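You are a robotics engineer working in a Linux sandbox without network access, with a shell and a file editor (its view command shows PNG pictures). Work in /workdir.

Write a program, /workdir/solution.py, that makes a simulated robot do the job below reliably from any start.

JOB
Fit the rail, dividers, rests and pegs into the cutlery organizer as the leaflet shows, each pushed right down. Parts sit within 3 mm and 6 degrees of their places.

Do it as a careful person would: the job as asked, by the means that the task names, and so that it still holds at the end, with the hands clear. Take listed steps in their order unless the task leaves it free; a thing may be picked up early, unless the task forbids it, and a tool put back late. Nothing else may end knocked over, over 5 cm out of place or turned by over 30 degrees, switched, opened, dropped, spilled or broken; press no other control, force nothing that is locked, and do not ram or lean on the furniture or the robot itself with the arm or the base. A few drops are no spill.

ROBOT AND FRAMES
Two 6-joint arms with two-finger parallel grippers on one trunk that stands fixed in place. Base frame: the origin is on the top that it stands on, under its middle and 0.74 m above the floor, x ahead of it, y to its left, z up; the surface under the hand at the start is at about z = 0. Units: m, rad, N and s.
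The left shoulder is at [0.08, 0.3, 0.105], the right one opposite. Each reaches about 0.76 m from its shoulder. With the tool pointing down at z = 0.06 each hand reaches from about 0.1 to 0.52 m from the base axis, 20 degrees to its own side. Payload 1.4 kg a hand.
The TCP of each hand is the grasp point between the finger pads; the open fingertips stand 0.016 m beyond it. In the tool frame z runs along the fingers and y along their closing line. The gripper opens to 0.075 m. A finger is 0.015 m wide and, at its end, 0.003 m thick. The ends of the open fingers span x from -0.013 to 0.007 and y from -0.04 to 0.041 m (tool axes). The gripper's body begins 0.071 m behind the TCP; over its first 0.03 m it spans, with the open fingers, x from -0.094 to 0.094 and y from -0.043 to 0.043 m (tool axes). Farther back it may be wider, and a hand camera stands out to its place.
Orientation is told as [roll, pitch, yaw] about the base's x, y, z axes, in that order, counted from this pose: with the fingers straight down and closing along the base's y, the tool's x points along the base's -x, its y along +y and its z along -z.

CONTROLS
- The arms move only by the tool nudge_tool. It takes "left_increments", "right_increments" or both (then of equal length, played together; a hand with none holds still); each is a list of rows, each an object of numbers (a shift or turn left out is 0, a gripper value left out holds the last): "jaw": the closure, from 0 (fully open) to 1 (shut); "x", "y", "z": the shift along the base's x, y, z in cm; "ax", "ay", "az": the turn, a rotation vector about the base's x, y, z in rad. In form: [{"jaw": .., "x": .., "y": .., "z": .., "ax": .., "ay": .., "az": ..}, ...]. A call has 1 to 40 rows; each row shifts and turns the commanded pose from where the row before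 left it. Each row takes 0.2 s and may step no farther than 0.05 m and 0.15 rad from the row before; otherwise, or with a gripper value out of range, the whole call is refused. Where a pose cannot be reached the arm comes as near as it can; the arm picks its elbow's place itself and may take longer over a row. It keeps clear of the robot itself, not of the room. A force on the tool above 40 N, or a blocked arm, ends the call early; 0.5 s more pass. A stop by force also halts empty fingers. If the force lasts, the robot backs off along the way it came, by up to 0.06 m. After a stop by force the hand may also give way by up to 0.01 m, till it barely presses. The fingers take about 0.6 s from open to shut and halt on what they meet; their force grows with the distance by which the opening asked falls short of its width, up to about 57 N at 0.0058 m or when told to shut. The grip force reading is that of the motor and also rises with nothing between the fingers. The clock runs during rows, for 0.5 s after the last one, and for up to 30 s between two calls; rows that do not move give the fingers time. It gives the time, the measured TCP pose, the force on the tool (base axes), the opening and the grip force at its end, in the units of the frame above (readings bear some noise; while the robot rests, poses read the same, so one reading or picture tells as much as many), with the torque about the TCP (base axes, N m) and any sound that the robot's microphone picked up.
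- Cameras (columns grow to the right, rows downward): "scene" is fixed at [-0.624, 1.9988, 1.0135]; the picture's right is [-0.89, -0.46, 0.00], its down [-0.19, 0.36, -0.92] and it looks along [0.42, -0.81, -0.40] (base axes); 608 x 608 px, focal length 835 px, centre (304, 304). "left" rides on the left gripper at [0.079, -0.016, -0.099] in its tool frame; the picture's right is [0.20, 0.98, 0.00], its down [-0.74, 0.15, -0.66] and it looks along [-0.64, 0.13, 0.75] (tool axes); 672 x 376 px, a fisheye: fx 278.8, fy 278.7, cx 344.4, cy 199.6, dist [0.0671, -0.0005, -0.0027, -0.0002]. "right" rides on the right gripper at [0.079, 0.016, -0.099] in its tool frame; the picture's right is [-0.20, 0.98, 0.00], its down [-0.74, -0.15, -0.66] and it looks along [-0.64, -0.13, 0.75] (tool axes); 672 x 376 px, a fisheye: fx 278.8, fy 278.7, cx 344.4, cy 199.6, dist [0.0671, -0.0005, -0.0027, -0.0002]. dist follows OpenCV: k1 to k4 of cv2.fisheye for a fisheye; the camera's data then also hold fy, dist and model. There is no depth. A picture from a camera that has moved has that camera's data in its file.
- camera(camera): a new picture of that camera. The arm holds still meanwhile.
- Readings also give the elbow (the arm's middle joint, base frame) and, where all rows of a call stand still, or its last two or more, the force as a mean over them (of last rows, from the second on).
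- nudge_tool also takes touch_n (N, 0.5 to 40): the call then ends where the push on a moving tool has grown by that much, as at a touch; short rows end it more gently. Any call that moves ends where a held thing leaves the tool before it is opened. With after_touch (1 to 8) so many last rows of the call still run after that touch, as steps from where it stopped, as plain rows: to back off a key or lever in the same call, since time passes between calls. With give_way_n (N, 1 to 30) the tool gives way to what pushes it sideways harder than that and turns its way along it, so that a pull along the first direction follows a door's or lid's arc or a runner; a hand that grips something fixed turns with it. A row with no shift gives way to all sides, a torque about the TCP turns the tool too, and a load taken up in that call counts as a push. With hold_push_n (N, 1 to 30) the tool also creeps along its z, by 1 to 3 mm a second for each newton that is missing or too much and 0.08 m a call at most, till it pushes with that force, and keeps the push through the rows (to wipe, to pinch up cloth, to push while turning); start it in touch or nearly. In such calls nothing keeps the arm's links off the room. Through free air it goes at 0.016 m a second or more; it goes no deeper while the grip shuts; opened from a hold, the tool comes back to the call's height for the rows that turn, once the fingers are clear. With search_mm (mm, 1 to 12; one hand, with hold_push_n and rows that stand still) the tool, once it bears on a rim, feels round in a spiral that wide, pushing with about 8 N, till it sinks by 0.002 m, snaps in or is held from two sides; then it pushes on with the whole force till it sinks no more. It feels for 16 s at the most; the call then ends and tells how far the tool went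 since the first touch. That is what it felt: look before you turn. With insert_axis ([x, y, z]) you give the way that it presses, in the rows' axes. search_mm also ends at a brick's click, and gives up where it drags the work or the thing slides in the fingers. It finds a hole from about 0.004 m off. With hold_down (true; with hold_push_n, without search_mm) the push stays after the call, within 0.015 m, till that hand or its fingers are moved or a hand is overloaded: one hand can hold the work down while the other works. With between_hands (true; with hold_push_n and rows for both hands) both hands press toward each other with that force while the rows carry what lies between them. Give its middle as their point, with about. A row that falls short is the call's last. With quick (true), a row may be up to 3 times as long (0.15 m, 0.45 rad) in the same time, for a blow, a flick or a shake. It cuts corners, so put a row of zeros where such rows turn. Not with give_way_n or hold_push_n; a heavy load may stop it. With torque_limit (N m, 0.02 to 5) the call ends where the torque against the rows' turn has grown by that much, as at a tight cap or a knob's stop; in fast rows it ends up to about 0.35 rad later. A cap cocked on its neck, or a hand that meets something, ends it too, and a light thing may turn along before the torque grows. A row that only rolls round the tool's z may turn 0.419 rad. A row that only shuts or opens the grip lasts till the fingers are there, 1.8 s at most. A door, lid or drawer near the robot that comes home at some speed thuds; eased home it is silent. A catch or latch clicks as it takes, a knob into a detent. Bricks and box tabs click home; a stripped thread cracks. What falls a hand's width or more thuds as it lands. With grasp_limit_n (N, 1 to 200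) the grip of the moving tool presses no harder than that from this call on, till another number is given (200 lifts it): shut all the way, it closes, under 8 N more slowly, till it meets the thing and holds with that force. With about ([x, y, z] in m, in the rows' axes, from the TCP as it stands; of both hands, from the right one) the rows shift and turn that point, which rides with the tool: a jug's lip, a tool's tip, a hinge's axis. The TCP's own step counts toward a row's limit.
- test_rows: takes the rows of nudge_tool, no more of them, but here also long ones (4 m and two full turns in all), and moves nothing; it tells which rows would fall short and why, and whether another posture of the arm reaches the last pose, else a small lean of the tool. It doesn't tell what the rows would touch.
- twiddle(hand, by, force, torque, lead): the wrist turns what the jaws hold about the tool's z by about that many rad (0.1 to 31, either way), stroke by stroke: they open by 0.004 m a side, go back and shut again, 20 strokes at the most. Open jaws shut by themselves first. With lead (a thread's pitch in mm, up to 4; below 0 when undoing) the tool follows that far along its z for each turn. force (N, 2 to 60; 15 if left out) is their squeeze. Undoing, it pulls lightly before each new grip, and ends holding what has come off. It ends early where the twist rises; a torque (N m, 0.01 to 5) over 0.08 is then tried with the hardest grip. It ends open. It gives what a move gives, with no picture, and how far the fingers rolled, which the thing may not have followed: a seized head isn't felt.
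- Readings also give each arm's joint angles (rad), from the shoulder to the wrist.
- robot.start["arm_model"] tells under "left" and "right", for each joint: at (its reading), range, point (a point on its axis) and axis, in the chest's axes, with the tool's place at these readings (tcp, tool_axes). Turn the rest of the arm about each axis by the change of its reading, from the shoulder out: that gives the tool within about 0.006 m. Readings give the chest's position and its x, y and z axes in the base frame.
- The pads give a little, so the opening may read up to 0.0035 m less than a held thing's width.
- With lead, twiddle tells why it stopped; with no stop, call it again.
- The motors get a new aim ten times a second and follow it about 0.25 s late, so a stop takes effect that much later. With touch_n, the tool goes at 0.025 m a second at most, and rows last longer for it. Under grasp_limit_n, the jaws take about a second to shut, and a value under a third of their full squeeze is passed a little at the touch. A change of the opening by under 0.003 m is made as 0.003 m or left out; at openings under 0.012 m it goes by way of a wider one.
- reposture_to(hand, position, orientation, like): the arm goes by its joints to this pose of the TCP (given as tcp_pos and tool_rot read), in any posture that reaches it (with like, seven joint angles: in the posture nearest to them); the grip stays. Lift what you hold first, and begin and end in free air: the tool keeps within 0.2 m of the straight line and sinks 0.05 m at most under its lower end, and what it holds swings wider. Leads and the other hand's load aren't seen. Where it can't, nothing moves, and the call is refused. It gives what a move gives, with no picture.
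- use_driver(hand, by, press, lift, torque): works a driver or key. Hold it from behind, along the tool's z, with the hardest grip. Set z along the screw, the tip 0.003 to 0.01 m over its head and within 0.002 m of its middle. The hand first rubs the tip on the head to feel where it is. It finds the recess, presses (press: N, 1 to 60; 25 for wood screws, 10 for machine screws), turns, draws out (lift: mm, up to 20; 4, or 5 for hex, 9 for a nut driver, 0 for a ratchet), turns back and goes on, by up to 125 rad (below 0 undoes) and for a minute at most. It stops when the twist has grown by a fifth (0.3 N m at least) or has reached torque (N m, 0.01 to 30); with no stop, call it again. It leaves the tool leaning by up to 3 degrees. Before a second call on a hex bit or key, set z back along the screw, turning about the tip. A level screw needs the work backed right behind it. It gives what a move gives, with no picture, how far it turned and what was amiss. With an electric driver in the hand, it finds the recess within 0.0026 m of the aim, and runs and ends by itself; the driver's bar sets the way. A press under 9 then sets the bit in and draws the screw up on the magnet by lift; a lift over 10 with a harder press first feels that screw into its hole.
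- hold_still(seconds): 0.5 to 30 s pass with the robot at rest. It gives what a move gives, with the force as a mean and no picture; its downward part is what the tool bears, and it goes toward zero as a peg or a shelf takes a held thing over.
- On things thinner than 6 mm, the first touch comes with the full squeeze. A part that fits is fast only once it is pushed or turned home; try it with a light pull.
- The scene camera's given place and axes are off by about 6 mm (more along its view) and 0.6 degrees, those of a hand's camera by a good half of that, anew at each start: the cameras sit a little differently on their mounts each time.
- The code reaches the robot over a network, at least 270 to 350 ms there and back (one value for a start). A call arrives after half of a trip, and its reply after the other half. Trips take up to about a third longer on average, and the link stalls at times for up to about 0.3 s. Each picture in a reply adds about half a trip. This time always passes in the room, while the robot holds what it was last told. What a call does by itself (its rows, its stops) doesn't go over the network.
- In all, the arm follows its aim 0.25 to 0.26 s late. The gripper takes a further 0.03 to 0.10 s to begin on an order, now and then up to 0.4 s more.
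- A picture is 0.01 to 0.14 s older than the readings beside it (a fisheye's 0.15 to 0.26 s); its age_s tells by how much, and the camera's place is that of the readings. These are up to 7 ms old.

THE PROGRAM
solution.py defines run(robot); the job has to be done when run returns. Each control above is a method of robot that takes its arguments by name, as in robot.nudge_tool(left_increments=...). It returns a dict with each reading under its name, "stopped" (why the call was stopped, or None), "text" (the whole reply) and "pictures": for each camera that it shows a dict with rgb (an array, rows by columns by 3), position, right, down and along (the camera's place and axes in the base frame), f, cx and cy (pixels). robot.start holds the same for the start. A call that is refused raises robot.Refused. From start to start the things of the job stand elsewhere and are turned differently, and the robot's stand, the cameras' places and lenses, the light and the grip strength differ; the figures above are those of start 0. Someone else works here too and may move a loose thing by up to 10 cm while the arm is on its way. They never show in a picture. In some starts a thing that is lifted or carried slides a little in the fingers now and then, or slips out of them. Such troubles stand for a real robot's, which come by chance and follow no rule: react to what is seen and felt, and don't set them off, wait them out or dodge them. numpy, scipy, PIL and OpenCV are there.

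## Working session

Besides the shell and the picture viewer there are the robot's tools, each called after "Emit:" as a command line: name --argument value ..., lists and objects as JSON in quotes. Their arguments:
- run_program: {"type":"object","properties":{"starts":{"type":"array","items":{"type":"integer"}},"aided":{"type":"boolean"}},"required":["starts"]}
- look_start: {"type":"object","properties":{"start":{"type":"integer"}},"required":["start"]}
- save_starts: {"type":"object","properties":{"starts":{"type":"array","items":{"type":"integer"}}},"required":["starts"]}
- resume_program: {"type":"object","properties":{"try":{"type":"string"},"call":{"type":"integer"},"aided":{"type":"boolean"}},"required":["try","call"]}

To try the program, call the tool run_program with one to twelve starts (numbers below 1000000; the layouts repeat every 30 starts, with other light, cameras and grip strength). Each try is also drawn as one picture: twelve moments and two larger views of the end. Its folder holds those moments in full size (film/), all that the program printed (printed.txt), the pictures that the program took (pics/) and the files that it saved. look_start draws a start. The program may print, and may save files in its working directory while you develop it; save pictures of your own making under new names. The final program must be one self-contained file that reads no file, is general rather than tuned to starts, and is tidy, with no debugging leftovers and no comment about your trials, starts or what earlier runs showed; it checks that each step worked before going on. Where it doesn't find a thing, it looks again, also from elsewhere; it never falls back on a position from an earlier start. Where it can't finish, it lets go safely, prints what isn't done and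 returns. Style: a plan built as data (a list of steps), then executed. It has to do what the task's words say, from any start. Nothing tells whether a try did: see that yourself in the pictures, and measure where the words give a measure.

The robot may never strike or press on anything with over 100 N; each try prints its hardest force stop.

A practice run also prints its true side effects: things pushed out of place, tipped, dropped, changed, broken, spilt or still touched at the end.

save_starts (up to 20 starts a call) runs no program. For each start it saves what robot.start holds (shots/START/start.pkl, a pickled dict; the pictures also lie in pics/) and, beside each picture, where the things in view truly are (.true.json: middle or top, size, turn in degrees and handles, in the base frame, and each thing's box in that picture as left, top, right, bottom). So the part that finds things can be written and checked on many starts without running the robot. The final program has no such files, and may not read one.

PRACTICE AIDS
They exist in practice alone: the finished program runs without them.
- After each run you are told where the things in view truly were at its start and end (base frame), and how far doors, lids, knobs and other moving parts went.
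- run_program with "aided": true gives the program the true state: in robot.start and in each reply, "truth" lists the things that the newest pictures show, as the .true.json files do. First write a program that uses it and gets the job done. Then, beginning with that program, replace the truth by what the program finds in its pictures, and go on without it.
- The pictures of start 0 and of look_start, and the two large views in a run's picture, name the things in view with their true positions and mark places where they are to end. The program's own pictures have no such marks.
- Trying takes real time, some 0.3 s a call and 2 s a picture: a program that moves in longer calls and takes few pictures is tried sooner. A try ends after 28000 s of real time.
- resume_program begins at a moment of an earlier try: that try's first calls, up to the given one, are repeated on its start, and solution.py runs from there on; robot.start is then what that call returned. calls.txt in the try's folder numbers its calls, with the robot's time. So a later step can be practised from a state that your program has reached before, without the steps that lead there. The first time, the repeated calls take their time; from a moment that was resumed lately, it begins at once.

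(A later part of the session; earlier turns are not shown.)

```bash
cd /workdir && cat src/h_plan.py
```

```text
# ---------------------------------------------------------------- grips and places

PLAY = 7 * MM
CLEAR = 40 * MM
LEG_COST = 6.0

Grip = collections.namedtuple("Grip", "tool width cost")

# One carry of a part. `places` are its seat, its origin and the stopovers, `to_go` the cost left from each.
# A part that has to change hands on the way has so many `handovers` left to try.
Leg = collections.namedtuple("Leg", "cost part hand grip places to_go handovers", defaults=[0])
SEAT, ORIGIN = 0, 1


def cost_of(leg):
    return leg.cost


def tool_at(x, z, yaw, tilt):
    """A tool pose in a part's frame: the TCP at x, z (mm), the wrist tilted toward the camera's side."""
    return flat(x * MM, 0, yaw, z * MM) @ turn(y=-tilt) @ DOWN


def tilt_cost(tilt):
    return ((tilt - 0.2) / 0.4) ** 2


def plate_grips(length, notches):
    """Grips on a plate's faces. The camera should see enough of the plate to tell where its far end is,
    and an end or a notch, to tell if it slides."""
    def cost(x, ahead):
        shown = min(80, length / 2 - x * ahead)
        marked = any(15 < (mark - x) * ahead < 70 for mark in (-length / 2, *notches, length / 2))
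        return 1.5 * ((length / 2 + abs(x)) / shown / 3) ** 2 + 4 * (not marked) + (x / 120) ** 2

    reach = length / 2 - 22
    return [Grip(tool_at(x, 35, yaw, tilt), 6 * MM, cost(x, -math.cos(yaw)) + tilt_cost(tilt))
            for x in np.linspace(-reach, reach, 1 + 2 * max(2, round(reach / 14)))
            if all(abs(x - notch) > 16 for notch in notches)
            for yaw in (0, math.pi) for tilt in (-0.3, -0.1, 0.05, 0.2, 0.35, 0.5, 0.62)]


def edge_grips(length, notches):
    """Grips on the two long edges of a plate that lies on its face, which leave room for the other hand."""
    return [Grip(shift(z=22 * MM) @ turn(x=face * DEG) @ tool_at(x, 14, math.pi * (x < 0), tilt), 44 * MM, (tilt / 0.2) ** 2)
            for x in (-70, -45, -16, 23, 45, 70) if abs(x) < length / 2 and all(abs(x - notch) > 9 for notch in notches)
            for face in (-90, 90) for tilt in (-0.2, 0, 0.2, 0.4)]


def end_grip(z, tilt):
    """A grip on a rest's two ends, from above or from its side; one halfway between stands a lying rest up."""
    return Grip(shift(0, -10 * MM * np.clip(tilt / 0.7, -1, 1)) @ tool_at(0, z, math.pi / 2, tilt), 45.6 * MM, 2)


def prong_grip(x, yaw, tilt):
    """A grip on a lying rest, from its underside to an outer prong, good only to move it to a better spot."""
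    return Grip(shift(z=14.9 * MM) @ turn(x=90 * DEG) @ tool_at(x, 10.5, yaw, tilt), 29.8 * MM, 4 + tilt_cost(tilt))


TILTS = np.arange(-27, 28) * 0.075
GRIPS = {
    RAIL: plate_grips(368, SLOTS),
    LONG_DIVIDER: plate_grips(248, ()),
    SHORT_DIVIDER: plate_grips(73, ()),
    PEG: [Grip(tool_at(0, 52, 0, tilt), 17.8 * MM, min(tilt_cost(tilt), 4)) for tilt in TILTS],
    REST: [Grip(tool_at(x, z, 0, tilt), 17.8 * MM, tilt_cost(tilt) + (x / 12) ** 2 + (z - 23) / 8)
           for x in (-12, -6, 0, 6, 12) for z in (23, 27) for tilt in np.arange(-4, 8) * 0.1]
    + [end_grip(z, tilt) for z in (12, 18, 24) for tilt in TILTS]
    + [prong_grip(x, yaw, tilt) for x in (-19, 19) for yaw in (0, math.pi) for tilt in (0, 0.2, 0.4)],
}
EDGE_GRIPS = {RAIL: edge_grips(368, SLOTS), LONG_DIVIDER: edge_grips(248, [RAIL_Y]), SHORT_DIVIDER: edge_grips(73, [-25.5])}


class Place:
    """A pose for a part of this shape, in a fixture or on the table.

    `gates` are the heights above it at which the part must pass a narrow spot on its way down,
    and `rise` is the height at which it is free.
    """

    def __init__(self, shape, fixture, local):
        self.shape, self.fixture, self.local = shape, fixture, local
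        in_tray, pinned = fixture is not None and fixture.shape is TRAY, shape in PINNED
        self.rise = (RIM - FLOOR + 6 + PIN * pinned) * MM if in_tray else CLEAR
        if fixture is None:
            self.gates = []
        elif pinned:
            self.gates = [44 * MM, PIN * MM] if in_tray and shape is REST else [PIN * MM]
        elif in_tray:
            self.gates = [44 * MM] if shape is RAIL else [44 * MM, 22 * MM]
        else:
            self.gates = [15 * MM]

    @property
    def frame(self):
        return self.local if self.fixture is None else self.fixture.frame @ self.local

    def nearest_turn(self, frame):
        return min(self.shape.turns, key=lambda other: norm(self.frame @ other - frame))

    def holds(self, part):
        off = inverse(self.frame @ self.nearest_turn(part.frame)) @ part.frame
        askew = norm(rotvec(off)) * (part.shape is not PEG)
        return part.parent is self.fixture and norm(off[:3, 3]) < 2.5 * MM and askew < 4 * DEG


class Planner:
    """Chooses the hand and the grip for a part, and stopovers where no single grip will do.

    It shuns tool poses like those in `failures`, at which something has gone wrong.
    """

    def __init__(self, bench):
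        self.bench, self.room = bench, bench.room
        self.failures = {hand: [] for hand in bench.hands}

    def efforts(self, hand, part, places, grips):
        """How hard each grip is at each place and each of the part's turns; infinite where it can't be done."""
        tools = np.array([place.frame for place in places])[:, None, None] @ part.shape.turns @ np.array([[grip.tool] for grip in grips])
        widths, rises = np.array([grip.width for grip in grips]), np.array([place.rise for place in places])
        aslant = np.array([abs(place.frame[2, :3]).max() < 0.99 for place in places])
        result = np.full(tools.shape[:3], np.inf)
        index = np.argwhere((tools[..., 2, 2] < -0.4) & (abs(tools[..., 2, 1]) < 0.2 + 0.6 * aslant[:, None, None]))
        for chunk in np.array_split(index, 1 + len(index) // 300):
            low = tools[tuple(chunk.T)]
            joints = hand.solve(np.array([low, low + np.multiply.outer(rises[chunk[:, 0]], shift(z=1) - shift())]))
            slack = hand.slack(joints).min(0)
            good = slack > 0.025
            if good.any():
                gap = self.room.gap(hand, joints[0, good], widths[chunk[good, 1]] + 2 * PLAY, skip=[part])
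                cost = (0.1 / slack[good]) ** 2 + (7 * MM / (np.maximum(gap, 0) + 2 * MM)) ** 2 + 3 * np.maximum(-gap, 0) / MM
                cost += (low[good, 2, 1] / 0.1) ** 2 + 2 * LEG_COST * hand.cramp(joints[:, good]).max(0)
                for failed in self.failures[hand]:
                    cost += LEG_COST * np.exp(-(((low[good] - failed) * (2, 2, 2, 50)) ** 2).sum((1, 2)))
                result[tuple(chunk[good].T)] = np.where(gap > -1.5 * MM, cost, np.inf)
        return result

    def table(self, part, places, wanted):
        """Efforts at the best turn, by place, hand and grip; grips that aren't wanted are left infinite."""
        grips = GRIPS[part.shape]
        result = np.full((len(places), *wanted.shape), np.inf)
        for k, hand in enumerate(self.room.hands):
            if wanted[k].any() and places:
                result[:, k, wanted[k]] = self.efforts(hand, part, places, list(itertools.compress(grips, wanted[k]))).min(2)
        return result + [grip.cost / 2 for grip in grips]

    def free(self, part, places):
        """Those of the places at which the part would be clear of all else."""
        def is_free(place):
            balls = np.hstack([carry(place.frame, part.shape.balls[:, :3]), part.shape.balls[:, 3:]])
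            gap = self.room.ball_gaps(balls, self.room.solids([part, place.fixture])).min()
            return gap > (8 if place.fixture else 18) * MM and (abs(balls[:, 1] - self.bench.middle) < TABLE_REACH).all()

        return list(filter(is_free, places))

    def table_spots(self, part, attitude):
        spots = itertools.product((0.11, 0.16, 0.23, 0.3, 0.37), np.arange(-0.56, 0.57, 0.07), np.arange(0, 360, 45) * DEG)
        return self.free(part, [Place(part.shape, None, flat(x, self.bench.middle + y, yaw) @ attitude) for x, y, yaw in spots])

    def stopovers(self, part):
        """Free holes for a part with a pin; free spots on the table for one that can stay as it lies or stands."""
        places, shape = [], part.shape
        if shape in PINNED:
            yaws = np.arange(0, 180, 22.5 if shape is REST else 180) * DEG
            places += self.free(part, [Place(shape, self.bench.board, flat(x, y, yaw, z)) for x, y, _, z in BOARD.holes for yaw in yaws])
        if shape not in PINNED or part.frame[2, 2] < 0.5:
            places += self.table_spots(part, min(ATTITUDES[shape], key=lambda attitude: norm(attitude[2, :3] - part.frame[2, :3])))
        return places

    def last_resorts(self, part):
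        """Spots at which a held part can be laid on the table, however it lies in the fingers."""
        attitude = tool_at(0, 0, 0, 0.2) @ part.own
        lowest = (carry(attitude, part.shape.balls[:, :3])[:, 2] - part.shape.balls[:, 3]).min()
        return self.table_spots(part, shift(z=max(-lowest, 20 * MM)) @ attitude)

    @staticmethod
    def tolls(part, places):
        return np.array([2 * norm(place.frame[:2, 3] - part.frame[:2, 3]) + (place.fixture is None) for place in places])

    def first_leg(self, part, seat, stages):
        """The first leg of the cheapest way to the seat with up to so many legs; its cost is infinite if there is none."""
        grips, places = GRIPS[part.shape], [seat, Place(part.shape, part.parent, part.own)]
        wanted = np.ones((len(self.room.hands), len(grips)), bool)
        efforts = self.table(part, places, wanted)
        if stages > 1:
            places += self.stopovers(part)
            wanted = wanted if stages > 2 else np.isfinite(efforts).any(0)
            efforts = np.concatenate([efforts, self.table(part, places[2:], wanted)])
        to_go = np.where(np.arange(len(places)) == SEAT, 0, np.inf)
        for _ in range(stages):
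            costs = efforts + (efforts + to_go[:, None, None]).min(0) + LEG_COST
            to_go = np.minimum(to_go, costs.min((1, 2)) + self.tolls(part, places))
        side, number = np.unravel_index(costs[ORIGIN].argmin(), costs[ORIGIN].shape)
        hand, grip = self.room.hands[side], grips[number]
        best_turn = part.shape.turns[self.efforts(hand, part, [places[ORIGIN]], [grip]).argmin()]
        return Leg(to_go[ORIGIN], part, hand, grip._replace(tool=best_turn @ grip.tool), places, to_go)

    def pickup(self, part, seat):
        """The easiest leg that picks up a lying plate by its edges, to hand it over."""
        grips, places = EDGE_GRIPS[part.shape], [seat, Place(part.shape, part.parent, part.own)]
        return min((Leg(effort + grip.cost, part, hand, grip, places, np.array([0, LEG_COST]), 3) for hand in self.room.hands
                    for effort, grip in zip(self.efforts(hand, part, [places[ORIGIN]], grips).ravel(), grips)), key=cost_of)

    def meeting(self, leg):
        """Joint angles at which the hand holds its plate upright for the other hand, and that hand's leg."""
        part, giver, taker, grips = leg.part, leg.hand, self.room.other(leg.hand), GRIPS[leg.part.shape]
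        *middles, yaws, rolls = self.bench.random.uniform((0.2, -0.15, 0.1, -math.pi, -0.4), (0.42, 0.15, 0.24, math.pi, 0.4), (3000, 5)).T
        frames = turns(2, yaws) @ turns(0, rolls)
        frames[:, :3, 3] = np.transpose(middles)
        joints = giver.solve(frames @ inverse(part.own))
        good = np.flatnonzero((giver.slack(joints) > 0.15) & (giver.cramp(joints) == 0))[:300]
        good = good[self.room.gap(giver, joints[good], giver.opening, giver.load_balls(), [part]) >= FAR][:60]
        onward = np.minimum(self.efforts(taker, part, [leg.places[SEAT]], grips).ravel(), 3 * LEG_COST) + [grip.cost for grip in grips]
        options = []
        for k in good:
            places = [leg.places[SEAT], Place(part.shape, None, frames[k])]
            with self.room.beside(giver, joints[k]):
                costs = self.efforts(taker, part, [places[ORIGIN]], grips).ravel() + onward + 10 * frames[k, 2, 3]
            options.append((Leg(costs.min(), part, taker, grips[costs.argmin()], places, np.array([0, np.inf])), joints[k]))
        if not any(np.isfinite(option.cost) for option, _ in options):
            raise Trouble(f"the {part.name} can't be handed over")
        return min(options, key=lambda option: option[0].cost)

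    def plan(self, parts, seat):
        """The first leg for whichever of these parts is easiest to bring to the seat."""
        for stages in (1, 2, 3):
            best = min((self.first_leg(part, seat, stages) for part in parts), key=cost_of)
            if best.cost < (stages + 1) * LEG_COST + 3 * stages - 1:
                break
        if not np.isfinite(best.cost) and seat.shape in EDGE_GRIPS:
            best = min((self.pickup(part, seat) for part in parts), key=cost_of)
        if not np.isfinite(best.cost):
            raise Lost(self.bench.random.choice(parts), "can't be brought to its seat with any grip")
        return best

    def destination(self, leg):
        """Where to take the part as it now lies in the hand."""
        part, grip = leg.part, leg.grip._replace(tool=inverse(leg.part.own))
        costs = self.efforts(leg.hand, part, leg.places, [grip])[:, 0] + leg.to_go[:, None]
        places = leg.places
        for spares, toll in ((self.stopovers, 3), (self.last_resorts, 5)):
            if costs.min() > leg.cost + toll * LEG_COST and (spare := spares(part)):
                extra = self.efforts(leg.hand, part, spare, [grip])[:, 0] + self.tolls(part, spare)[:, None]
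                places, costs = places + spare, np.vstack([costs, extra + leg.cost + (toll - 0.5) * LEG_COST])
        if not np.isfinite(costs.min()):
            raise Trouble(f"the {part.name} can't be set down as it is held")
        number, best_turn = np.unravel_index(costs.argmin(), costs.shape)
        return Place(part.shape, places[number].fixture, places[number].local @ part.shape.turns[best_turn])
```

```bash
cd /workdir && cat src/i_job.py
```

```text
# ---------------------------------------------------------------- the job

Step = collections.namedtuple("Step", "name shape x y yaw")

# The leaflet's steps: what goes where in the organizer (mm, degrees).
PLAN = ([Step("cross rail", RAIL, 0, RAIL_Y, 0)]
        + [Step(f"long divider {k}", LONG_DIVIDER, x, 0, 90) for k, x in enumerate(SLOTS[:3], 1)]
        + [Step(f"short divider {k}", SHORT_DIVIDER, x, RAIL_Y + 25.5, 90) for k, x in enumerate(SLOTS[3:], 1)]
        + [Step(f"rest {k}", REST, x, y, 0) for k, (x, y) in enumerate(REST_HOLES, 1)]
        + [Step(f"peg {k}", PEG, *GRID[hole], 0)
           for k, hole in enumerate(((0, 1), (0, 2), (1, 0), (1, 3), (2, 0), (2, 3)), 1)])

MOVES_PER_STEP = 30
RESISTANCE = 7.0
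TIPPING = 0.011  # the wrist gives this far when one end of a plate meets something
MOST_JAMS = 16
HOVER = 5 * MM
SAG = 2 * MM


def ends_of(shape):
    """The two ends of a part's lower edge; for a round part, the middle of its foot twice."""
    reach = shape.high[0] * (len(shape.turns) < 3)
    return np.array([(-reach, 0, 0), (reach, 0, 0)])


def misfit(part, frame):
    """The offsets of the part's ends from where they'd be at this pose, along the base's axes."""
    return carry(part.frame, ends_of(part.shape)) - carry(frame, ends_of(part.shape))


class Search:
    """Guesses at how far sight is off at a narrow spot: lengthwise, sideways and in sway. Each jam rules some out."""

    def __init__(self, shape, random):
        self.pinned, self.lever = shape in PINNED, shape.high[0]
        self.errors = random.standard_t(4, (1500, 3)) * (0.9, 0.8, 0 if self.pinned else 0.6) * MM
        self.weights, self.offset = np.ones(len(self.errors)), np.zeros(3)

    def chances(self, offset):
        """The chance of each of the two ends to pass at this offset, by each guess."""
        x, y, sway = ((self.errors + offset) / MM).T
        return 1 / (1 + ((x / 1.1) ** 2 + (np.array([y - sway, y + sway]) / (1.1 if self.pinned else 0.8)) ** 2) ** 2)

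    def jammed(self, offsets, ends):
        """Take in that one of these ends didn't pass at these offsets, and choose the next try."""
        offset = np.array([*offsets[:, :2].mean(0), 0 if self.pinned else (offsets[1, 1] - offsets[0, 1]) / 2])
        self.weights *= 1 - 0.9 * self.chances(offset)[ends].min(0)
        self.offset = max(-self.errors[:300], key=lambda trial: self.chances(trial).min(0) @ self.weights)

    @property
    def frame(self):
        return flat(*self.offset[:2], self.offset[2] / self.lever)


class Job:
    """Carries out the plan, part by part.

    `leg` is the carry under way, `venture` the hand and tool pose last tried, `lost` what has to be looked for.
    """

    def __init__(self, robot):
        self.bench = Bench(robot)
        self.room, self.planner = self.bench.room, Planner(self.bench)
        self.fitted, self.lost, self.leg, self.venture = {}, [], None, None

    # Small moves near the work.

    @staticmethod
    def stages(hand, start, end):
        """Heights from start to end, one to a row; a loaded hand goes slowly, so as to keep to its line."""
        return np.linspace(start, end, 2 + int(abs(end - start) / ((2 if hand.load else 4) * MM)))[1:]

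    def glide(self, hand, goal):
        """Move straight up or down to a pose, after the short way sideways."""
        up = hand.way_up(goal)
        hand.creep([pose(height * up) @ goal for height in self.stages(hand, (hand.tool.frame - goal)[:3, 3] @ up, 0)])

    def settle(self, hand, goal, tolerance):
        """Glide to a pose and correct by the readings, till the load or the tool is this near or meets something."""
        points = carry(hand.load.own, ends_of(hand.load.shape)) if hand.load else np.zeros((1, 3))
        for _ in range(4):
            self.glide(hand, goal)
            if norm(hand.force) > RESISTANCE or (hand.load and self.room.gap_now(hand) < 1 * MM):
                return
            hand.trim_aim()
            offsets = (carry(hand.tool.frame, points) - carry(goal, points)) * (1, 1, 0.5)
            if np.linalg.norm(offsets, axis=1).max() < tolerance:
                return

    def rise(self, hand, height):
        """Move the aim straight to this height over the tool, or as far as the arm can."""
        aim = hand.true_pose(hand.aim)
        up = hand.way_up(aim)
        heights = self.stages(hand, 0, height + (hand.tool.frame - aim)[:3, 3] @ up)
        path = hand.solve(np.array([pose(height * up) for height in heights]) @ aim)
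        hand.play(list(itertools.takewhile(hand.reaches, path)), pace=0.3, pause=1)

    def arrive(self, hand, goal, heights, jaw=None):
        """Travel to the greatest of these heights above a tool pose that the arm reaches with ease."""
        self.venture = hand, goal
        options = hand.solve(np.array([pose(height * hand.way_up(goal)) for height in heights]) @ goal)
        self.room.travel(hand, options[np.flatnonzero(hand.slack(options) > 0.04).max(initial=0)], jaw)

    # Picking up.

    def hover(self, leg):
        """Bring the open fingers over the part, by sight, and give the tool's pose for the grip."""
        part, hand, origin, bench = leg.part, leg.hand, leg.places[ORIGIN], self.bench
        self.arrive(hand, part.frame @ leg.grip.tool, origin.rise + np.arange(4) * 4 * MM, leg.grip.width + 2 * PLAY)
        for _ in range(4):
            view = bench.picture(hand)
            bench.see_ground(view, origin.fixture)
            upsets = [stirred(part.shape, part.frame, tumbled, 4, 4) for tumbled in sorted({False, not origin.fixture})]
            if not bench.see(view, part, *upsets, least=0.3 if origin.fixture else 0.45):
                raise Lost(part)
            goal = part.frame @ leg.grip.tool
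            if norm(np.cross((goal - hand.tool.frame)[:3, 3], hand.way_up(goal))) < 6 * MM:
                return goal
            self.glide(hand, pose(origin.rise * hand.way_up(goal)) @ goal)
        raise Trouble(f"the hand doesn't come to rest over the {part.name}")

    def grasp(self, leg):
        part, hand, grip, fixture = leg.part, leg.hand, leg.grip, leg.places[ORIGIN].fixture
        goal = self.hover(leg)
        self.settle(hand, goal, 1.2 * MM)
        if hand.tool.frame[2, 3] > goal[2, 3] + 5 * MM:
            raise Trouble(f"the fingers don't get round the {part.name}")
        hand.play(jaw=0)
        if not -4 * MM < hand.opening - grip.width < 2 * MM:
            hand.play(jaw=grip.width + 2 * PLAY)
            raise Lost(part)
        view = self.bench.picture(hand)
        if fixture:
            self.bench.see(view, fixture)
        offset = twist(inverse(hand.tool.frame) @ part.frame @ grip.tool) * (0, 1, 0, 1, 0, 1)
        doubt = spread((0.3, 0.5, 0.25), (0.7, 0.25, 0.7), grip.tool) * (1 if fixture else 4)
        part.put(hand.tool, untwist(offset) @ inverse(grip.tool), doubt)
        hand.load = part
        self.bench.see(view, part)
        self.leg = leg._replace(grip=grip._replace(tool=inverse(part.own)))

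    def pick(self, leg):
        """Grasp and lift a part; if it slides far in the fingers, it had better be put back."""
        self.grasp(leg)
        self.rise(leg.hand, leg.places[ORIGIN].rise)
        self.see_load(self.bench.picture(leg.hand))
        slid = twist(leg.part.own @ leg.grip.tool)
        if norm(slid[3:]) > 10 * MM or norm(slid[:3]) > 15 * DEG:
            leg.to_go[:] += 2 * LEG_COST * (np.arange(len(leg.places)) != ORIGIN)

    def hand_over(self, leg):
        """Hold a plate up by its edges, and have the other hand take it by its faces."""
        giver, self.leg = leg.hand, leg._replace(handovers=leg.handovers - 1)
        onward, joints = self.planner.meeting(leg)
        self.room.travel(giver, joints)
        self.see_load(self.bench.picture(giver))
        try:
            with self.room.beside(giver, giver.joints):
                self.grasp(onward)
            giver.load = None
            giver.play(jaw=leg.grip.width + 2 * PLAY)
        finally:
            holder, other = self.leg.hand, self.room.other(self.leg.hand)
            self.rise(other, CLEAR)
            with self.room.beside(holder, holder.joints):
                self.room.travel(other, other.home)
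        self.see_load(self.bench.picture(holder))

    def check_load(self, hand):
        """Make sure that the fingers still hold their part."""
        if hand.load and hand.opening < self.leg.grip.width - 4.5 * MM:
            part, hand.load, self.leg = hand.load, None, None
            part.put(None, part.frame, SNUG)
            raise Lost(part)

    def see_load(self, view, in_the_open=True):
        self.check_load(view.hand)
        if not self.bench.see_load(view, self.leg.grip) and in_the_open:
            self.bench.find_load(view, self.leg.grip)

    # Setting down.

    def watch(self, hand, place):
        """Take a picture of the part over its place, and give its offsets from there."""
        view = self.bench.picture(hand)
        self.bench.see_ground(view, place.fixture)
        self.see_load(view, misfit(hand.load, place.frame)[:, 2].min() > max(place.gates, default=0) + 2 * MM)
        return misfit(hand.load, place.frame)

    def aim(self, hand, place, height):
        """Bring the part to this height above its place, and line it up by sight."""
        for _ in range(5):
            offsets = self.watch(hand, place)
            aside, low = np.linalg.norm(offsets[:, :2], axis=1).max(), offsets[:, 2].min()
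            if max(aside, 0.4 * abs(offsets[:, 2] - height).max()) < (2.5 if place.fixture else 6) * MM:
                return
            if aside > 8 * MM and low < place.rise - 10 * MM:
                raise Trouble(f"the {hand.load.name} is far off its line")
            over = shift(z=max(height, low) if aside > 8 * MM else height) @ place.frame
            self.settle(hand, over @ inverse(hand.load.own), 1.5 * MM)

    def thread(self, hand, place, search, gate, bottom):
        """Lower the part step by step from over a gate; if it meets something, gives its offsets and the ends that did."""
        part, pinned = hand.load, place.shape in PINNED
        self.aim(hand, place, gate + HOVER)
        goal = place.frame @ search.frame @ inverse(part.own)
        self.settle(hand, shift(z=gate + HOVER) @ goal, 0.7 * MM)
        level_lag = hand.lag()[1]
        offsets = misfit(part, place.frame) @ place.frame[:3, :3]
        for height in np.append(np.arange(gate + 2 * MM, bottom + 1 * MM, -3 * MM), bottom):
            if hand.force[2] > RESISTANCE:
                break
            self.glide(hand, shift(z=height) @ goal)
            tipped = 0 if pinned or height < 8 * MM else (hand.lag()[1] - level_lag) * part.own[1, 1]
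            if abs(tipped) > TIPPING or hand.force[2] > RESISTANCE:
                return offsets, [int(tipped < 0)] if abs(tipped) > TIPPING else [0, 1]
            offsets = misfit(part, place.frame) @ place.frame[:3, :3]
        return (offsets, [0, 1]) if hand.force[2] > RESISTANCE else None

    def insert(self, hand, place):
        """Thread the part through the place's gates and push it home."""
        gates = place.gates or [4 * MM]
        searches = {gate: Search(place.shape, self.bench.random) for gate in gates}
        gate, jams = gates[0], 0
        while jams < MOST_JAMS:
            lower = [other for other in gates if other < gate]
            jam = self.thread(hand, place, searches[gate], gate, lower[0] + HOVER if lower else -14 * MM)
            if lower and not jam:
                gate = lower[0]
                continue
            if not place.gates:
                return self.rise(hand, 1 * MM)
            heights = self.watch(hand, place)[:, 2]
            if heights.max() < (3.5 if place.shape in PINNED else 10) * MM:
                return self.rise(hand, 1 * MM)
            gate, jams = min(gates, key=lambda other: abs(other - heights.max() - SAG)), jams + 1
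            excess = heights.max() - gate
            misjudged = jam and place.shape in PINNED and 1.5 * MM < abs(excess) < 12 * MM
            if misjudged:
                self.bench.feel_load(hand, excess)
                heights -= excess
            if jam and not (misjudged and jams < 3):
                searches[gate].jammed(*jam)
            gate = gate if jams % 5 else gates[0]
            self.rise(hand, gate + HOVER - heights.min())
        self.leg.to_go[SEAT] += LEG_COST * (place.fixture is self.bench.tray)
        raise Trouble(f"the {hand.load.name} won't go in")

    def release(self, hand, place):
        """Let go of the part, and check that it stays."""
        part, width = hand.load, self.leg.grip.width
        held = part.frame
        hand.play(jaw=width + 2 * PLAY)
        hand.load = self.leg = None
        if place.fixture:
            sliding = part.shape not in PINNED and place.fixture is not self.bench.tray
            part.put(place.fixture, place.local, PLAY_IN_SEAT[part.shape] + spread(0, (4 * sliding, 0, 0)))
        else:
            rest = flat(*held[:2, 3], yaw_of(held @ inverse(place.local))) @ shift(*-place.local[:2, 3]) @ place.local
            part.put(None, rest, spread((0.2, 0.2, 1.5), (1.5, 1.5, 0.2), level(rest)))
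        self.rise(hand, CLEAR)
        view = self.bench.picture(hand)
        self.bench.see_ground(view, place.fixture, strict=False)
        if not self.bench.see(view, part, least=0.35):
            raise Lost(part)

    def put(self, leg):
        """Take the held part to the best place that is left for it."""
        place = self.planner.destination(leg)
        self.arrive(leg.hand, place.frame @ inverse(leg.part.own), place.rise + np.arange(7) * 4 * MM)
        self.insert(leg.hand, place)
        self.release(leg.hand, place)

    # The steps.

    def back_off(self):
        """Lift the hands out of whatever they are close to."""
        for hand in self.bench.hands:
            for _ in range(3):
                if self.room.gap_now(hand) < 6 * MM:
                    self.rise(hand, CLEAR / 2)

    def seat(self, step):
        return Place(step.shape, self.bench.tray, flat(step.x * MM, step.y * MM, step.yaw * DEG, FLOOR * MM))

    def fit(self, step):
        """Bring a part to the step's seat, dealing with whatever goes wrong on the way."""
        spare = [thing for thing in self.bench.things if thing.shape is step.shape and thing not in self.fitted.values()]
        seat, origins, trouble = self.seat(step), [], None
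        for _ in range(MOVES_PER_STEP):
            try:
                for hand in self.bench.hands:
                    self.check_load(hand)
                if trouble:
                    self.back_off()
                trouble = None
                if self.lost:
                    self.bench.find(self.lost[-1], [seat] + origins)
                    self.lost.pop()
                elif self.leg:
                    (self.hand_over if self.leg.handovers else self.put)(self.leg)
                elif any(map(seat.holds, spare)):
                    self.fitted[step] = next(filter(seat.holds, spare))
                    return
                else:
                    origins = [Place(part.shape, part.parent, part.own) for part in spare]
                    leg = self.planner.plan(spare, seat)
                    self.pick(leg)
                    spare = [leg.part]
            except Trouble as error:
                trouble = error
                if self.venture:
                    self.planner.failures[self.venture[0]].append(self.venture[1])
                    self.venture = None
                if isinstance(error, Lost) and error.thing not in self.lost + [hand.load for hand in self.bench.hands]:
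                    self.lost.append(error.thing)
        raise Trouble(f"{step.name}: {trouble or 'it takes too many moves'}")

    def inspect(self):
        """Look the organizer over, and take back the steps whose parts no picture shows in their seats."""
        doubtful = dict(self.fitted)
        for _ in range(4):
            if doubtful:
                view = self.bench.look(np.array([carry(part.frame, part.shape.high * UP) for part in doubtful.values()]), 0.22,
                                       skip=doubtful.values())
                self.bench.see_ground(view, self.bench.tray, strict=False)
                doubtful = {step: part for step, part in doubtful.items() if not self.bench.see(view, part, least=0.4)}
        for step in doubtful:
            del self.fitted[step]
        return list(doubtful.items())

    def wind_up(self):
        """Set down what is still held, and take the hands clear."""
        for _ in range(5):
            with contextlib.suppress(Trouble):
                for hand in self.bench.hands:
                    self.check_load(hand)
                self.back_off()
                if self.leg:
                    self.leg.to_go[SEAT] = np.inf
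                    self.put(self.leg)
                for hand in self.bench.hands:
                    self.room.travel(hand, hand.home)
                return
        if self.leg:
            with contextlib.suppress(Trouble):
                self.leg.hand.nudge([{"z": -1.0}] * 30, touch_n=6)
            with contextlib.suppress(Trouble):
                self.leg.hand.play(jaw=self.leg.grip.width + 2 * PLAY)
                self.rise(self.leg.hand, 2 * CLEAR)

    def do(self, plan):
        try:
            self.lost = self.bench.survey()
            for step in plan:
                self.fit(step)
            for step, part in self.inspect():
                self.lost.append(part)
                self.fit(step)
        except Trouble as trouble:
            print(f"Stopped, because {trouble}.")
        self.wind_up()
        undone = [step.name for step in plan if step not in self.fitted]
        print("Not done: " + ", ".join(undone) if undone else "All parts are fitted.")


def run(robot):
    Job(robot).do(PLAN)
```

```bash
cd /workdir && cat src/e_hand.py src/f_room.py
```

```text
# ---------------------------------------------------------------- arms

UPPER_ARM, FOREARM, WRIST, TOOL = 0.264, (0.245, 0.06), 0.074, np.array([0.044, 0, 0.1663])
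DOWN = pose(turn=np.diag([-1.0, 1.0, -1.0]))
FLANGE = DOWN @ pose(TOOL)
JOINT_AXES = np.eye(3)[[2, 1, 1, 1, 0, 2]]
JOINT_SPINS = np.array([np.pad(skew(axis), (0, 1)) for axis in JOINT_AXES])
JOINT_PLACES = np.array([shift(), shift(0.02), shift(z=UPPER_ARM), shift(FOREARM[0], 0, FOREARM[1]), shift(z=-WRIST), shift()])
JOINT_DOUBTS = (1.0, 1.2, 1.2, 3.0, 1.5, 1.5)
STRAIGHT_ELBOW = math.atan2(FOREARM[1], FOREARM[0]) - math.pi / 2
WANDER = spread(0.25, 1.0)
FULL_OPENING = 75.5 * MM
MOST_TRIM = np.array([0.02, 0.04, 0.06, 0.04, 0.025, 0.025])

# A tremor of the joints that hardly moves the TCP, but keeps their friction from holding the tool off its way.
TREMOR = np.array([0.008, 0.014, -0.014, 0.014, -0.014, -0.014])

# Balls (x, y, z, radius) that outline a finger, the gripper's body and the camera, in the tool frame.
FINGER_BALLS = MM * np.vstack([
    along([(6, 1.5, 15, 1.4), (6, 6, -12, 1.5), (6, 10, -20, 2), (5, 22, -50, 3), (5, 23, -64, 4)], 6),
    along([(6, 1.5, -4, 1.5), (5, 3, -60, 3)], 9),
    along([(-3.6, 1.5, 15, 1.4), (-17.5, 1.5, 1, 1.5), (-29.5, 3, -17, 2), (-44, 5, -31, 3), (-64, 7, -48, 4),
           (-92, 9, -66, 5)], 7),
    along([(-8, 4, -4, 1.5), (-12, 8, -22, 2), (-28, 15, -50, 4)], 9)])
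BODY_BALLS = MM * np.vstack([
    along([(6, -40, -72, 8), (-96, -40, -72, 8), (-96, 40, -72, 8), (6, 40, -72, 8), (6, -40, -72, 8)], 18),
    [(x, y, -86, 24) for x in (-78, -44, -10) for y in (-25, 0, 25)],
    [(-43, 0, z, 38) for z in (-115, -145, -175)]])
CAMERA_BALLS = MM * np.array([(87, 16, -110, 21), (62, 12, -120, 13), (40, 9, -120, 13), (18, 6, -120, 13)])
NO_BALLS = np.zeros((0, 4))
ARM_RADIUS = 0.04


def links(joints):
    angles = np.asarray(joints)[..., None, None]
    return JOINT_PLACES + np.sin(angles) * JOINT_SPINS + (1 - np.cos(angles)) * (JOINT_SPINS @ JOINT_SPINS)


class Hand:
    """An arm with its gripper and camera.

    Joint angles are kept as turns about JOINT_AXES. A pose is "read" as the motors report it,
    or "true" as the belief has it. The robot is told only steps, and its soft joints sag, so `aim`
    holds the angles at which the arm would now rest in free air, and is trimmed by the readings.
    The kinematics take single poses or stacks of them.
    """

    def __init__(self, robot, belief, name):
        self.robot, self.name, self.side = robot, name, 1 if name == "left" else -1
        self.foot = np.array([0.06, 0.3 * self.side, 0.105])
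        ranges = np.array(robot.start["arm_model"][name]["range"])
        self.low, self.high = np.sort([self._turns(column) for column in ranges.T], axis=0)
        self.low[2] = STRAIGHT_ELBOW + 0.25
        self.chain = [Node(belief, None, pose(self.foot), spread((0.5, 1.0, 0.3), 5))]
        for axis, doubt in zip(JOINT_AXES, JOINT_DOUBTS):
            self.chain.append(Node(belief, self.chain[-1], np.eye(4), spread(axis * doubt + 0.05, 0.4)))
        self.tool = Node(belief, self.chain[-1], FLANGE, WANDER)
        mount = turn(z=-self.side * 11.67 * DEG) @ turn(y=-41.07 * DEG) @ turn(z=90 * DEG)
        self.camera = Node(belief, self.tool, shift(0.0792, -0.0163 * self.side, -0.099) @ mount, spread(0.35, (2, 2, 4.5)))
        self.home = np.array([1.15 * self.side, -0.15, 0.0, -0.4, 0.0, 0.0])
        self.joints = self.load = self.view = None
        self.take(robot.start)
        self.reset_aim()

    def _turns(self, angles):
        heading, shoulder, _, elbow, bend, swing, roll = angles
        return np.array([-self.side * heading, shoulder, elbow - math.pi / 2, bend - math.pi / 2,
                         self.side * (swing - math.pi / 2), self.side * roll])

    def take(self, reply):
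        """Follow the readings of a reply."""
        joints = self._turns(reply[self.name + "_joint angles"])
        if self.joints is not None:
            self.tool.fade(math.exp(-norm(joints - self.joints) / 0.8), WANDER)
        self.joints = joints
        for node, link in zip(self.chain[1:], links(joints)):
            node.local = link
        self.opening = reply[self.name + "_gripper_width"]
        self.force = np.array(reply[self.name + "_ft_force"])
        if norm(self.force) > 8:
            self.tool.blur(WANDER * (norm(self.force) / 12) ** 2)

    def reset_aim(self):
        self.aim, self.trim = self.joints, np.zeros(6)

    def trim_aim(self):
        """Take in what the arm falls short by in free air; the limit keeps an unseen contact from building up."""
        trim = self.trim + 0.6 * (self.joints - self.aim)
        trim /= max(1, (abs(trim) / MOST_TRIM).max())
        self.aim, self.trim = self.aim + trim - self.trim, trim

    def lag(self):
        """The twist by which the tool is off its aim, in the tool's frame."""
        return twist(inverse(self.read_pose(self.aim)) @ self.read_pose(self.joints))

    def read_pose(self, joints):
        return functools.reduce(np.matmul, np.moveaxis(links(joints), -3, 0), pose(self.foot)) @ FLANGE

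    def true_frames(self, joints):
        """The true frames of the foot, of the six joints and of the tool."""
        frames = [self.chain[0].frame]
        for node, link in zip(self.chain[1:], np.moveaxis(links(joints), -3, 0)):
            frames.append(frames[-1] @ link @ node.error)
        return frames + [frames[-1] @ FLANGE @ self.tool.error]

    def true_pose(self, joints):
        return self.true_frames(joints)[-1]

    def _joints_for(self, read):
        x, y, z = np.moveaxis(read[..., :3, 3] - read[..., :3, :3] @ TOOL - self.foot, -1, 0)
        heading = np.arctan2(y, x)
        rows = np.moveaxis((read @ DOWN)[..., :3, :3], (-2, -1), (0, 1))
        ahead, aside = np.cos(heading) * rows[0] + np.sin(heading) * rows[1], np.cos(heading) * rows[1] - np.sin(heading) * rows[0]
        pitch = np.arctan2(ahead[2], rows[2, 2])
        out, up = np.hypot(x, y) - JOINT_PLACES[1, 0, 3] + WRIST * np.sin(pitch), z + WRIST * np.cos(pitch)
        forearm = math.hypot(*FOREARM)
        bend = np.arccos(np.clip((out ** 2 + up ** 2 - UPPER_ARM ** 2 - forearm ** 2) / (2 * UPPER_ARM * forearm), -1, 1))
        shoulder = np.arctan2(out, up) - np.arctan2(forearm * np.sin(bend), UPPER_ARM + forearm * np.cos(bend))
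        elbow = bend + STRAIGHT_ELBOW
        return np.stack([heading, shoulder, elbow, pitch - shoulder - elbow,
                         np.arcsin(np.clip(-aside[2], -1, 1)), np.arctan2(aside[0], aside[1])], -1)

    def solve(self, goal):
        """Joint angles that truly bring the tool to `goal`; out of reach, their slack is negative."""
        joints = self._joints_for(goal)
        for _ in range(3):
            joints = self._joints_for(goal @ inverse(self.true_pose(joints)) @ self.read_pose(joints))
        return joints

    def reaches(self, joints):
        return ((joints > self.low) & (joints < self.high)).all(-1)

    def slack(self, joints):
        """How far the nearest joint is from its stop; a nearly straight elbow counts as one, for it is inexact."""
        return np.minimum(np.minimum(joints - self.low, self.high - joints).min(-1), 0.6 * (joints[..., 2] - self.low[2] - 0.25))

    def cramp(self, joints):
        """From 0 to 1, how likely the robot is to hold the hand back: near the arm's own foot, or swung in to the mast."""
        palm = carry(self.read_pose(joints), [(-0.02, 0, -0.045)])[..., 0, :] - self.foot * (1, 1, 0)
        gap = np.linalg.norm(palm - np.clip(palm, (0, -0.03, 0), (0, 0.03, 0.046)), axis=-1)
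        return np.maximum(np.clip((0.142 - gap) / 0.024, 0, 1), np.clip(-self.side * joints[..., 0] - 1.5, 0, 0.4))

    def balls(self, joints, opening, load):
        """Balls (x, y, z, radius) round the gripper with its load, the forearm and the upper arm."""
        frames, body = self.true_frames(joints), np.vstack([BODY_BALLS, CAMERA_BALLS * (1, -self.side, 1, 1), load])
        shut = np.vstack([FINGER_BALLS, FINGER_BALLS * (1, -1, 1, 1), body])
        sides = np.repeat([(0, 0.5, 0), (0, -0.5, 0), (0, 0, 0)], [len(FINGER_BALLS)] * 2 + [len(body)], axis=0)
        shoulder, elbow, wrist = (frame[..., :3, 3] for frame in frames[2:5])
        groups = ((carry(frames[-1], shut[:, :3] + np.multiply.outer(opening, sides)), shut[:, 3:]),
                  (np.linspace(wrist, elbow, 6, axis=-2), ARM_RADIUS), (np.linspace(elbow, shoulder, 6, axis=-2), ARM_RADIUS))
        return [np.concatenate([centres, radii + 0 * centres[..., :1]], -1) for centres, radii in groups]

    def load_balls(self):
        return NO_BALLS if self.load is None else self.load.balls_in(self.tool.frame)

    def way_up(self, tool):
        """The way up from a tool pose: straight up with a load, else as steep as lets the fingers slide off a thing."""
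        return UP if self.load else unit(UP - tool[2, 1] * tool[:3, 1] - tool[2, 1] ** 2 * tool[:3, 2])

    def slide_axes(self):
        """Axes in the held part's frame whose z is the way it tends to slide: between straight out and straight down."""
        x, _, z = UP - self.tool.frame[2, :3]
        return inverse(self.load.own) @ turn(y=math.atan2(x, z))

    def nudge(self, rows, **options):
        try:
            reply = self.robot.nudge_tool(**{self.name + "_increments": rows}, **options)
        except self.robot.Refused as refusal:
            raise Trouble(f"the {self.name} arm refused to move: {refusal}") from refusal
        self.take(reply)
        if reply["stopped"] or "out of reach" in reply["text"]:
            self.reset_aim()
            raise Trouble(f"the {self.name} arm was stopped: {reply['stopped'] or 'out of reach'}")

    def play(self, path=(), jaw=None, pace=1.0, pause=0):
        """Move the aim through a list of joint angles, then stand still for `pause` rows."""
        poses = [self.read_pose(self.aim)]
        for start, end in zip([self.aim, *path], path):
            count = 1
            while True:
                steps = self.read_pose(np.linspace(start, end, count + 1))
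                size = max(max(norm(b[:3, 3] - a[:3, 3]) / 0.04, norm(rotvec(b @ inverse(a))) / 0.13)
                           for a, b in zip(steps, steps[1:])) / pace
                if size <= 1:
                    break
                count = max(count + 1, math.ceil(count * size))
            poses.extend(steps[1:])
        shifts = np.diff([np.round(frame[:3, 3] * 100, 2) for frame in poses], axis=0)  # the robot takes whole 0.1 mm
        rows = [dict(zip(("x", "y", "z", "ax", "ay", "az"), map(float, (*step, *rotvec(b @ inverse(a))))))
                for step, a, b in zip(shifts, poses, poses[1:])] + [{"x": 0.0} for _ in range(pause)]
        rows = rows or [{}]
        if jaw is not None:
            rows[0]["jaw"] = min(1.0, max(0.0, 1 - jaw / FULL_OPENING))
        for first in range(0, len(rows), 40):
            self.nudge(rows[first:first + 40])
        self.aim = path[-1] if len(path) else self.aim

    def creep(self, poses):
        """Move the tool exactly through these true poses, one to a row, with a tremor that dies away at the end."""
        path = self.solve(np.array([*poses] + [poses[-1]] * max(3, 8 - len(poses))))
        if not self.reaches(path).all():
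            raise Trouble(f"the {self.name} arm is at the end of its reach")
        beats = np.arange(len(path))[::-1]
        self.play(list(path + np.outer((-1) ** beats * np.minimum(beats / 5, 1), TREMOR)), pause=1)


# ---------------------------------------------------------------- room to move

MAST = Shape([(-38, 38, -38, 38, 0, 66), (-250, 30, -34, 34, 0, 900)], rods=[(0, 0, 52, 0, 44)])
ARM_BASE = Shape([(-38, 38, -102, 102, 0, 12), (-42, 42, -42, 42, 0, 130)])
RESTING_ARM = Shape([(-60, 50, -85, 50, 100, 450), (0, 260, 0, 500, 200, 450)])
LEAFLET = Shape([(0, 200, -320, 320, 0, 310)])
UNSEEN = Shape([(-100, 700, -900, 900, 0, 95), (530, 700, -900, 900, 0, 300),
                (-300, 0, 420, 900, 0, 900), (-300, 0, -900, -420, 0, 900)])
SURROUNDINGS = Shape([(680, 900, -1200, 1200, 0, 900), (-300, 0, 720, 1200, 0, 900), (-300, 0, -1200, -720, 0, 900)])
LEAFLET_LEAN = 26 * DEG
FAR = 0.025
BERTHS = (0.024, 0.015, 0.007)
RAISE = np.array([0, -0.8, 0.1, 0.2, 0, 0])


class Cluster:
    """A solid of balls (x, y, z, radius)."""

    def __init__(self, balls):
        self.centres, self.radii = balls[:, :3], balls[:, 3]
        self.corners = np.array([self.centres.min(0) - self.radii.max(), self.centres.max(0) + self.radii.max()])

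    def distance(self, points, limit):
        squares = (points ** 2).sum(-1, keepdims=True) - 2 * points @ self.centres.T + (self.centres ** 2).sum(1)
        return (np.sqrt(abs(squares)) - self.radii).min(-1)


class Room:
    """Tells how near an arm would come to the table, the things and the robot, and finds ways round them.

    Only one arm works at a time; the other is taken to be at its home, unless it's among the `guests`.
    """

    def __init__(self, hands, things):
        self.hands, self.things = hands, things
        self.robot = [(MAST, np.eye(4))] + [(ARM_BASE, shift(*hand.foot[:2])) for hand in hands]
        self.fences, self.guests = [(UNSEEN, np.eye(4))], []
        self.random = np.random.default_rng(0)

    def other(self, hand):
        return self.hands[hand is self.hands[0]]

    @contextlib.contextmanager
    def beside(self, hand, joints):
        """Have this arm stand at these joint angles meanwhile."""
        self.guests = [(Cluster(np.vstack(hand.balls(joints, hand.opening + 10 * MM, NO_BALLS)) + (0, 0, 0, 2 * MM)), np.eye(4))]
        try:
            yield
        finally:
            self.guests = []

    def solids(self, skip=()):
        return self.robot + self.fences + self.guests + [(thing.shape, thing.frame) for thing in self.things if thing not in skip]

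    @staticmethod
    def ball_gaps(balls, solids):
        """The gap between each ball and the nearest solid; gaps over FAR are told as FAR."""
        centres, radii = balls[..., :3], balls[..., 3]
        gaps = np.full(radii.shape, FAR)
        low, high = (centres - radii[..., None]).reshape(-1, 3).min(0), (centres + radii[..., None]).reshape(-1, 3).max(0)
        for shape, frame in solids:
            corners = carry(frame, shape.corners)
            if (corners.min(0) < high + FAR).all() and (corners.max(0) > low - FAR).all():
                gaps = np.minimum(gaps, shape.distance(carry(inverse(frame), centres), FAR + radii) - radii)
        return gaps

    def gap(self, hand, joints, opening, load=NO_BALLS, skip=()):
        """The smallest gap round the arm at each of a stack of joint angles."""
        gripper, forearm, upper_arm = hand.balls(joints, opening, load)
        balls = np.concatenate([gripper, forearm], -2)
        other_arm = RESTING_ARM, np.diag([1, -hand.side, 1, 1]) @ shift(hand.foot[0], abs(hand.foot[1]))
        gaps = np.minimum(self.ball_gaps(balls, self.solids(skip) + [other_arm]), balls[..., 2] - balls[..., 3])
        offsets = gripper[..., None, :3] - upper_arm[..., None, :, :3]
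        own = np.sqrt(np.einsum("...k,...k", offsets, offsets)).min(-1) - gripper[..., 3] - ARM_RADIUS
        return np.minimum(gaps.min(-1), own.min(-1))

    def gap_now(self, hand):
        return self.gap(hand, hand.joints, hand.opening, hand.load_balls(), [hand.load])

    def route(self, hand, goal, opening, berth):
        """Joint angles that lead to the goal with a berth that narrows only toward the ends, or None."""
        load, skip = hand.load_balls(), [hand.load]
        ends = np.array([hand.aim, goal])
        end_poses = hand.true_pose(ends)
        end_gaps = self.gap(hand, ends, opening, load, skip)
        probes = np.vstack([[(0, 0, 0), (0.09, 0, -0.11), (-0.09, 0, -0.07)], load[::max(1, len(load) // 4), :3]])

        def free(a, b):
            sweep = np.linalg.norm(np.diff(carry(hand.true_pose(np.linspace(a, b, 5)), probes), axis=0), axis=2).sum(0).max()
            steps = np.linspace(a, b, 3 + int(sweep / 0.008))
            away = np.linalg.norm(hand.true_pose(steps)[:, None, :3, 3] - end_poses[:, :3, 3], axis=2)
            needed = np.minimum((end_gaps - 0.7 * MM + 0.25 * np.maximum(away - 0.03, 0)).min(1), berth)
            return all((self.gap(hand, steps[some], opening, load, skip) >= needed[some]).all()
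                       for some in (slice(2, None, 5), slice(None)))

        if free(*ends):
            return [goal]
        trees = [[[ends[0]]], [[ends[1]]]]
        for attempt in range(300):
            side = attempt % 2
            if attempt < 8:
                stem, joints = trees[side][0], hand.solve(shift(z=0.025 * (attempt // 2 + 1)) @ end_poses[side])
            else:
                stem = trees[side][self.random.integers(len(trees[side]))]
                jump = self.random.uniform(0.03, min(0.6, 0.1 + attempt / 300)) * (RAISE + 0.5 * self.random.standard_normal(6))
                joints = np.clip(stem[-1] + jump, hand.low + 0.07, hand.high - 0.07)
            if hand.slack(joints) < 0.02 or not free(stem[-1], joints):
                continue
            trees[side].append(stem + [joints])
            partners = sorted(trees[1 - side], key=lambda branch: 0.05 * norm(branch[-1] - joints) - hand.true_pose(branch[-1])[2, 3])
            for partner in partners[:2]:
                if free(joints, partner[-1]):
                    path = (stem + [joints] + partner[::-1])[::1 - 2 * side]
                    for k in range(len(path) - 2, 0, -1):
                        if free(path[k - 1], path[k + 1]):
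                            del path[k]
                    return path[1:]
        return None

    def paced(self, hand, path, opening):
        """The path cut into steps of one row each, the shorter the nearer the arm is to something."""
        corners = np.array([hand.aim, *path])
        fine = np.vstack([np.linspace(a, b, 2 + int(norm(b - a) / 0.02))[1:] for a, b in zip(corners, corners[1:])])
        places = hand.true_pose(np.vstack([corners[:1], fine]))[:, :3, 3]
        lengths = np.maximum(np.linalg.norm(np.diff(places, axis=0), axis=1),
                             0.25 * abs(np.diff(fine, axis=0, prepend=corners[:1])).max(1))
        to_corner = np.linalg.norm(places[1:, None] - hand.true_pose(corners)[:, :3, 3], axis=2).min(1)
        strides = np.minimum(1.5 * self.gap(hand, fine, opening, hand.load_balls(), [hand.load]), 0.01 + 0.6 * to_corner)
        rows = np.append(0, np.cumsum(lengths / np.clip(strides, 0.007, 0.035)))
        marks = np.linspace(0, rows[-1], math.ceil(rows[-1]) + 1)[1:]
        return list(np.stack([np.interp(marks, rows, column) for column in np.vstack([corners[:1], fine]).T], 1))

    def travel(self, hand, goal, jaw=None):
        """Take the arm to these joint angles, after the other has gone home."""
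        other = self.other(hand)
        if not self.guests and goal is not hand.home and norm(other.aim - other.home) > 0.12:
            self.travel(other, other.home)
        opening = max(hand.opening, jaw or 0)
        for berth in BERTHS:
            path = self.route(hand, goal, opening, berth)
            if path:
                hand.play(self.paced(hand, path, opening), jaw=jaw, pause=2)
                return hand.reset_aim()
        raise Trouble(f"no free way for the {hand.name} arm")
```

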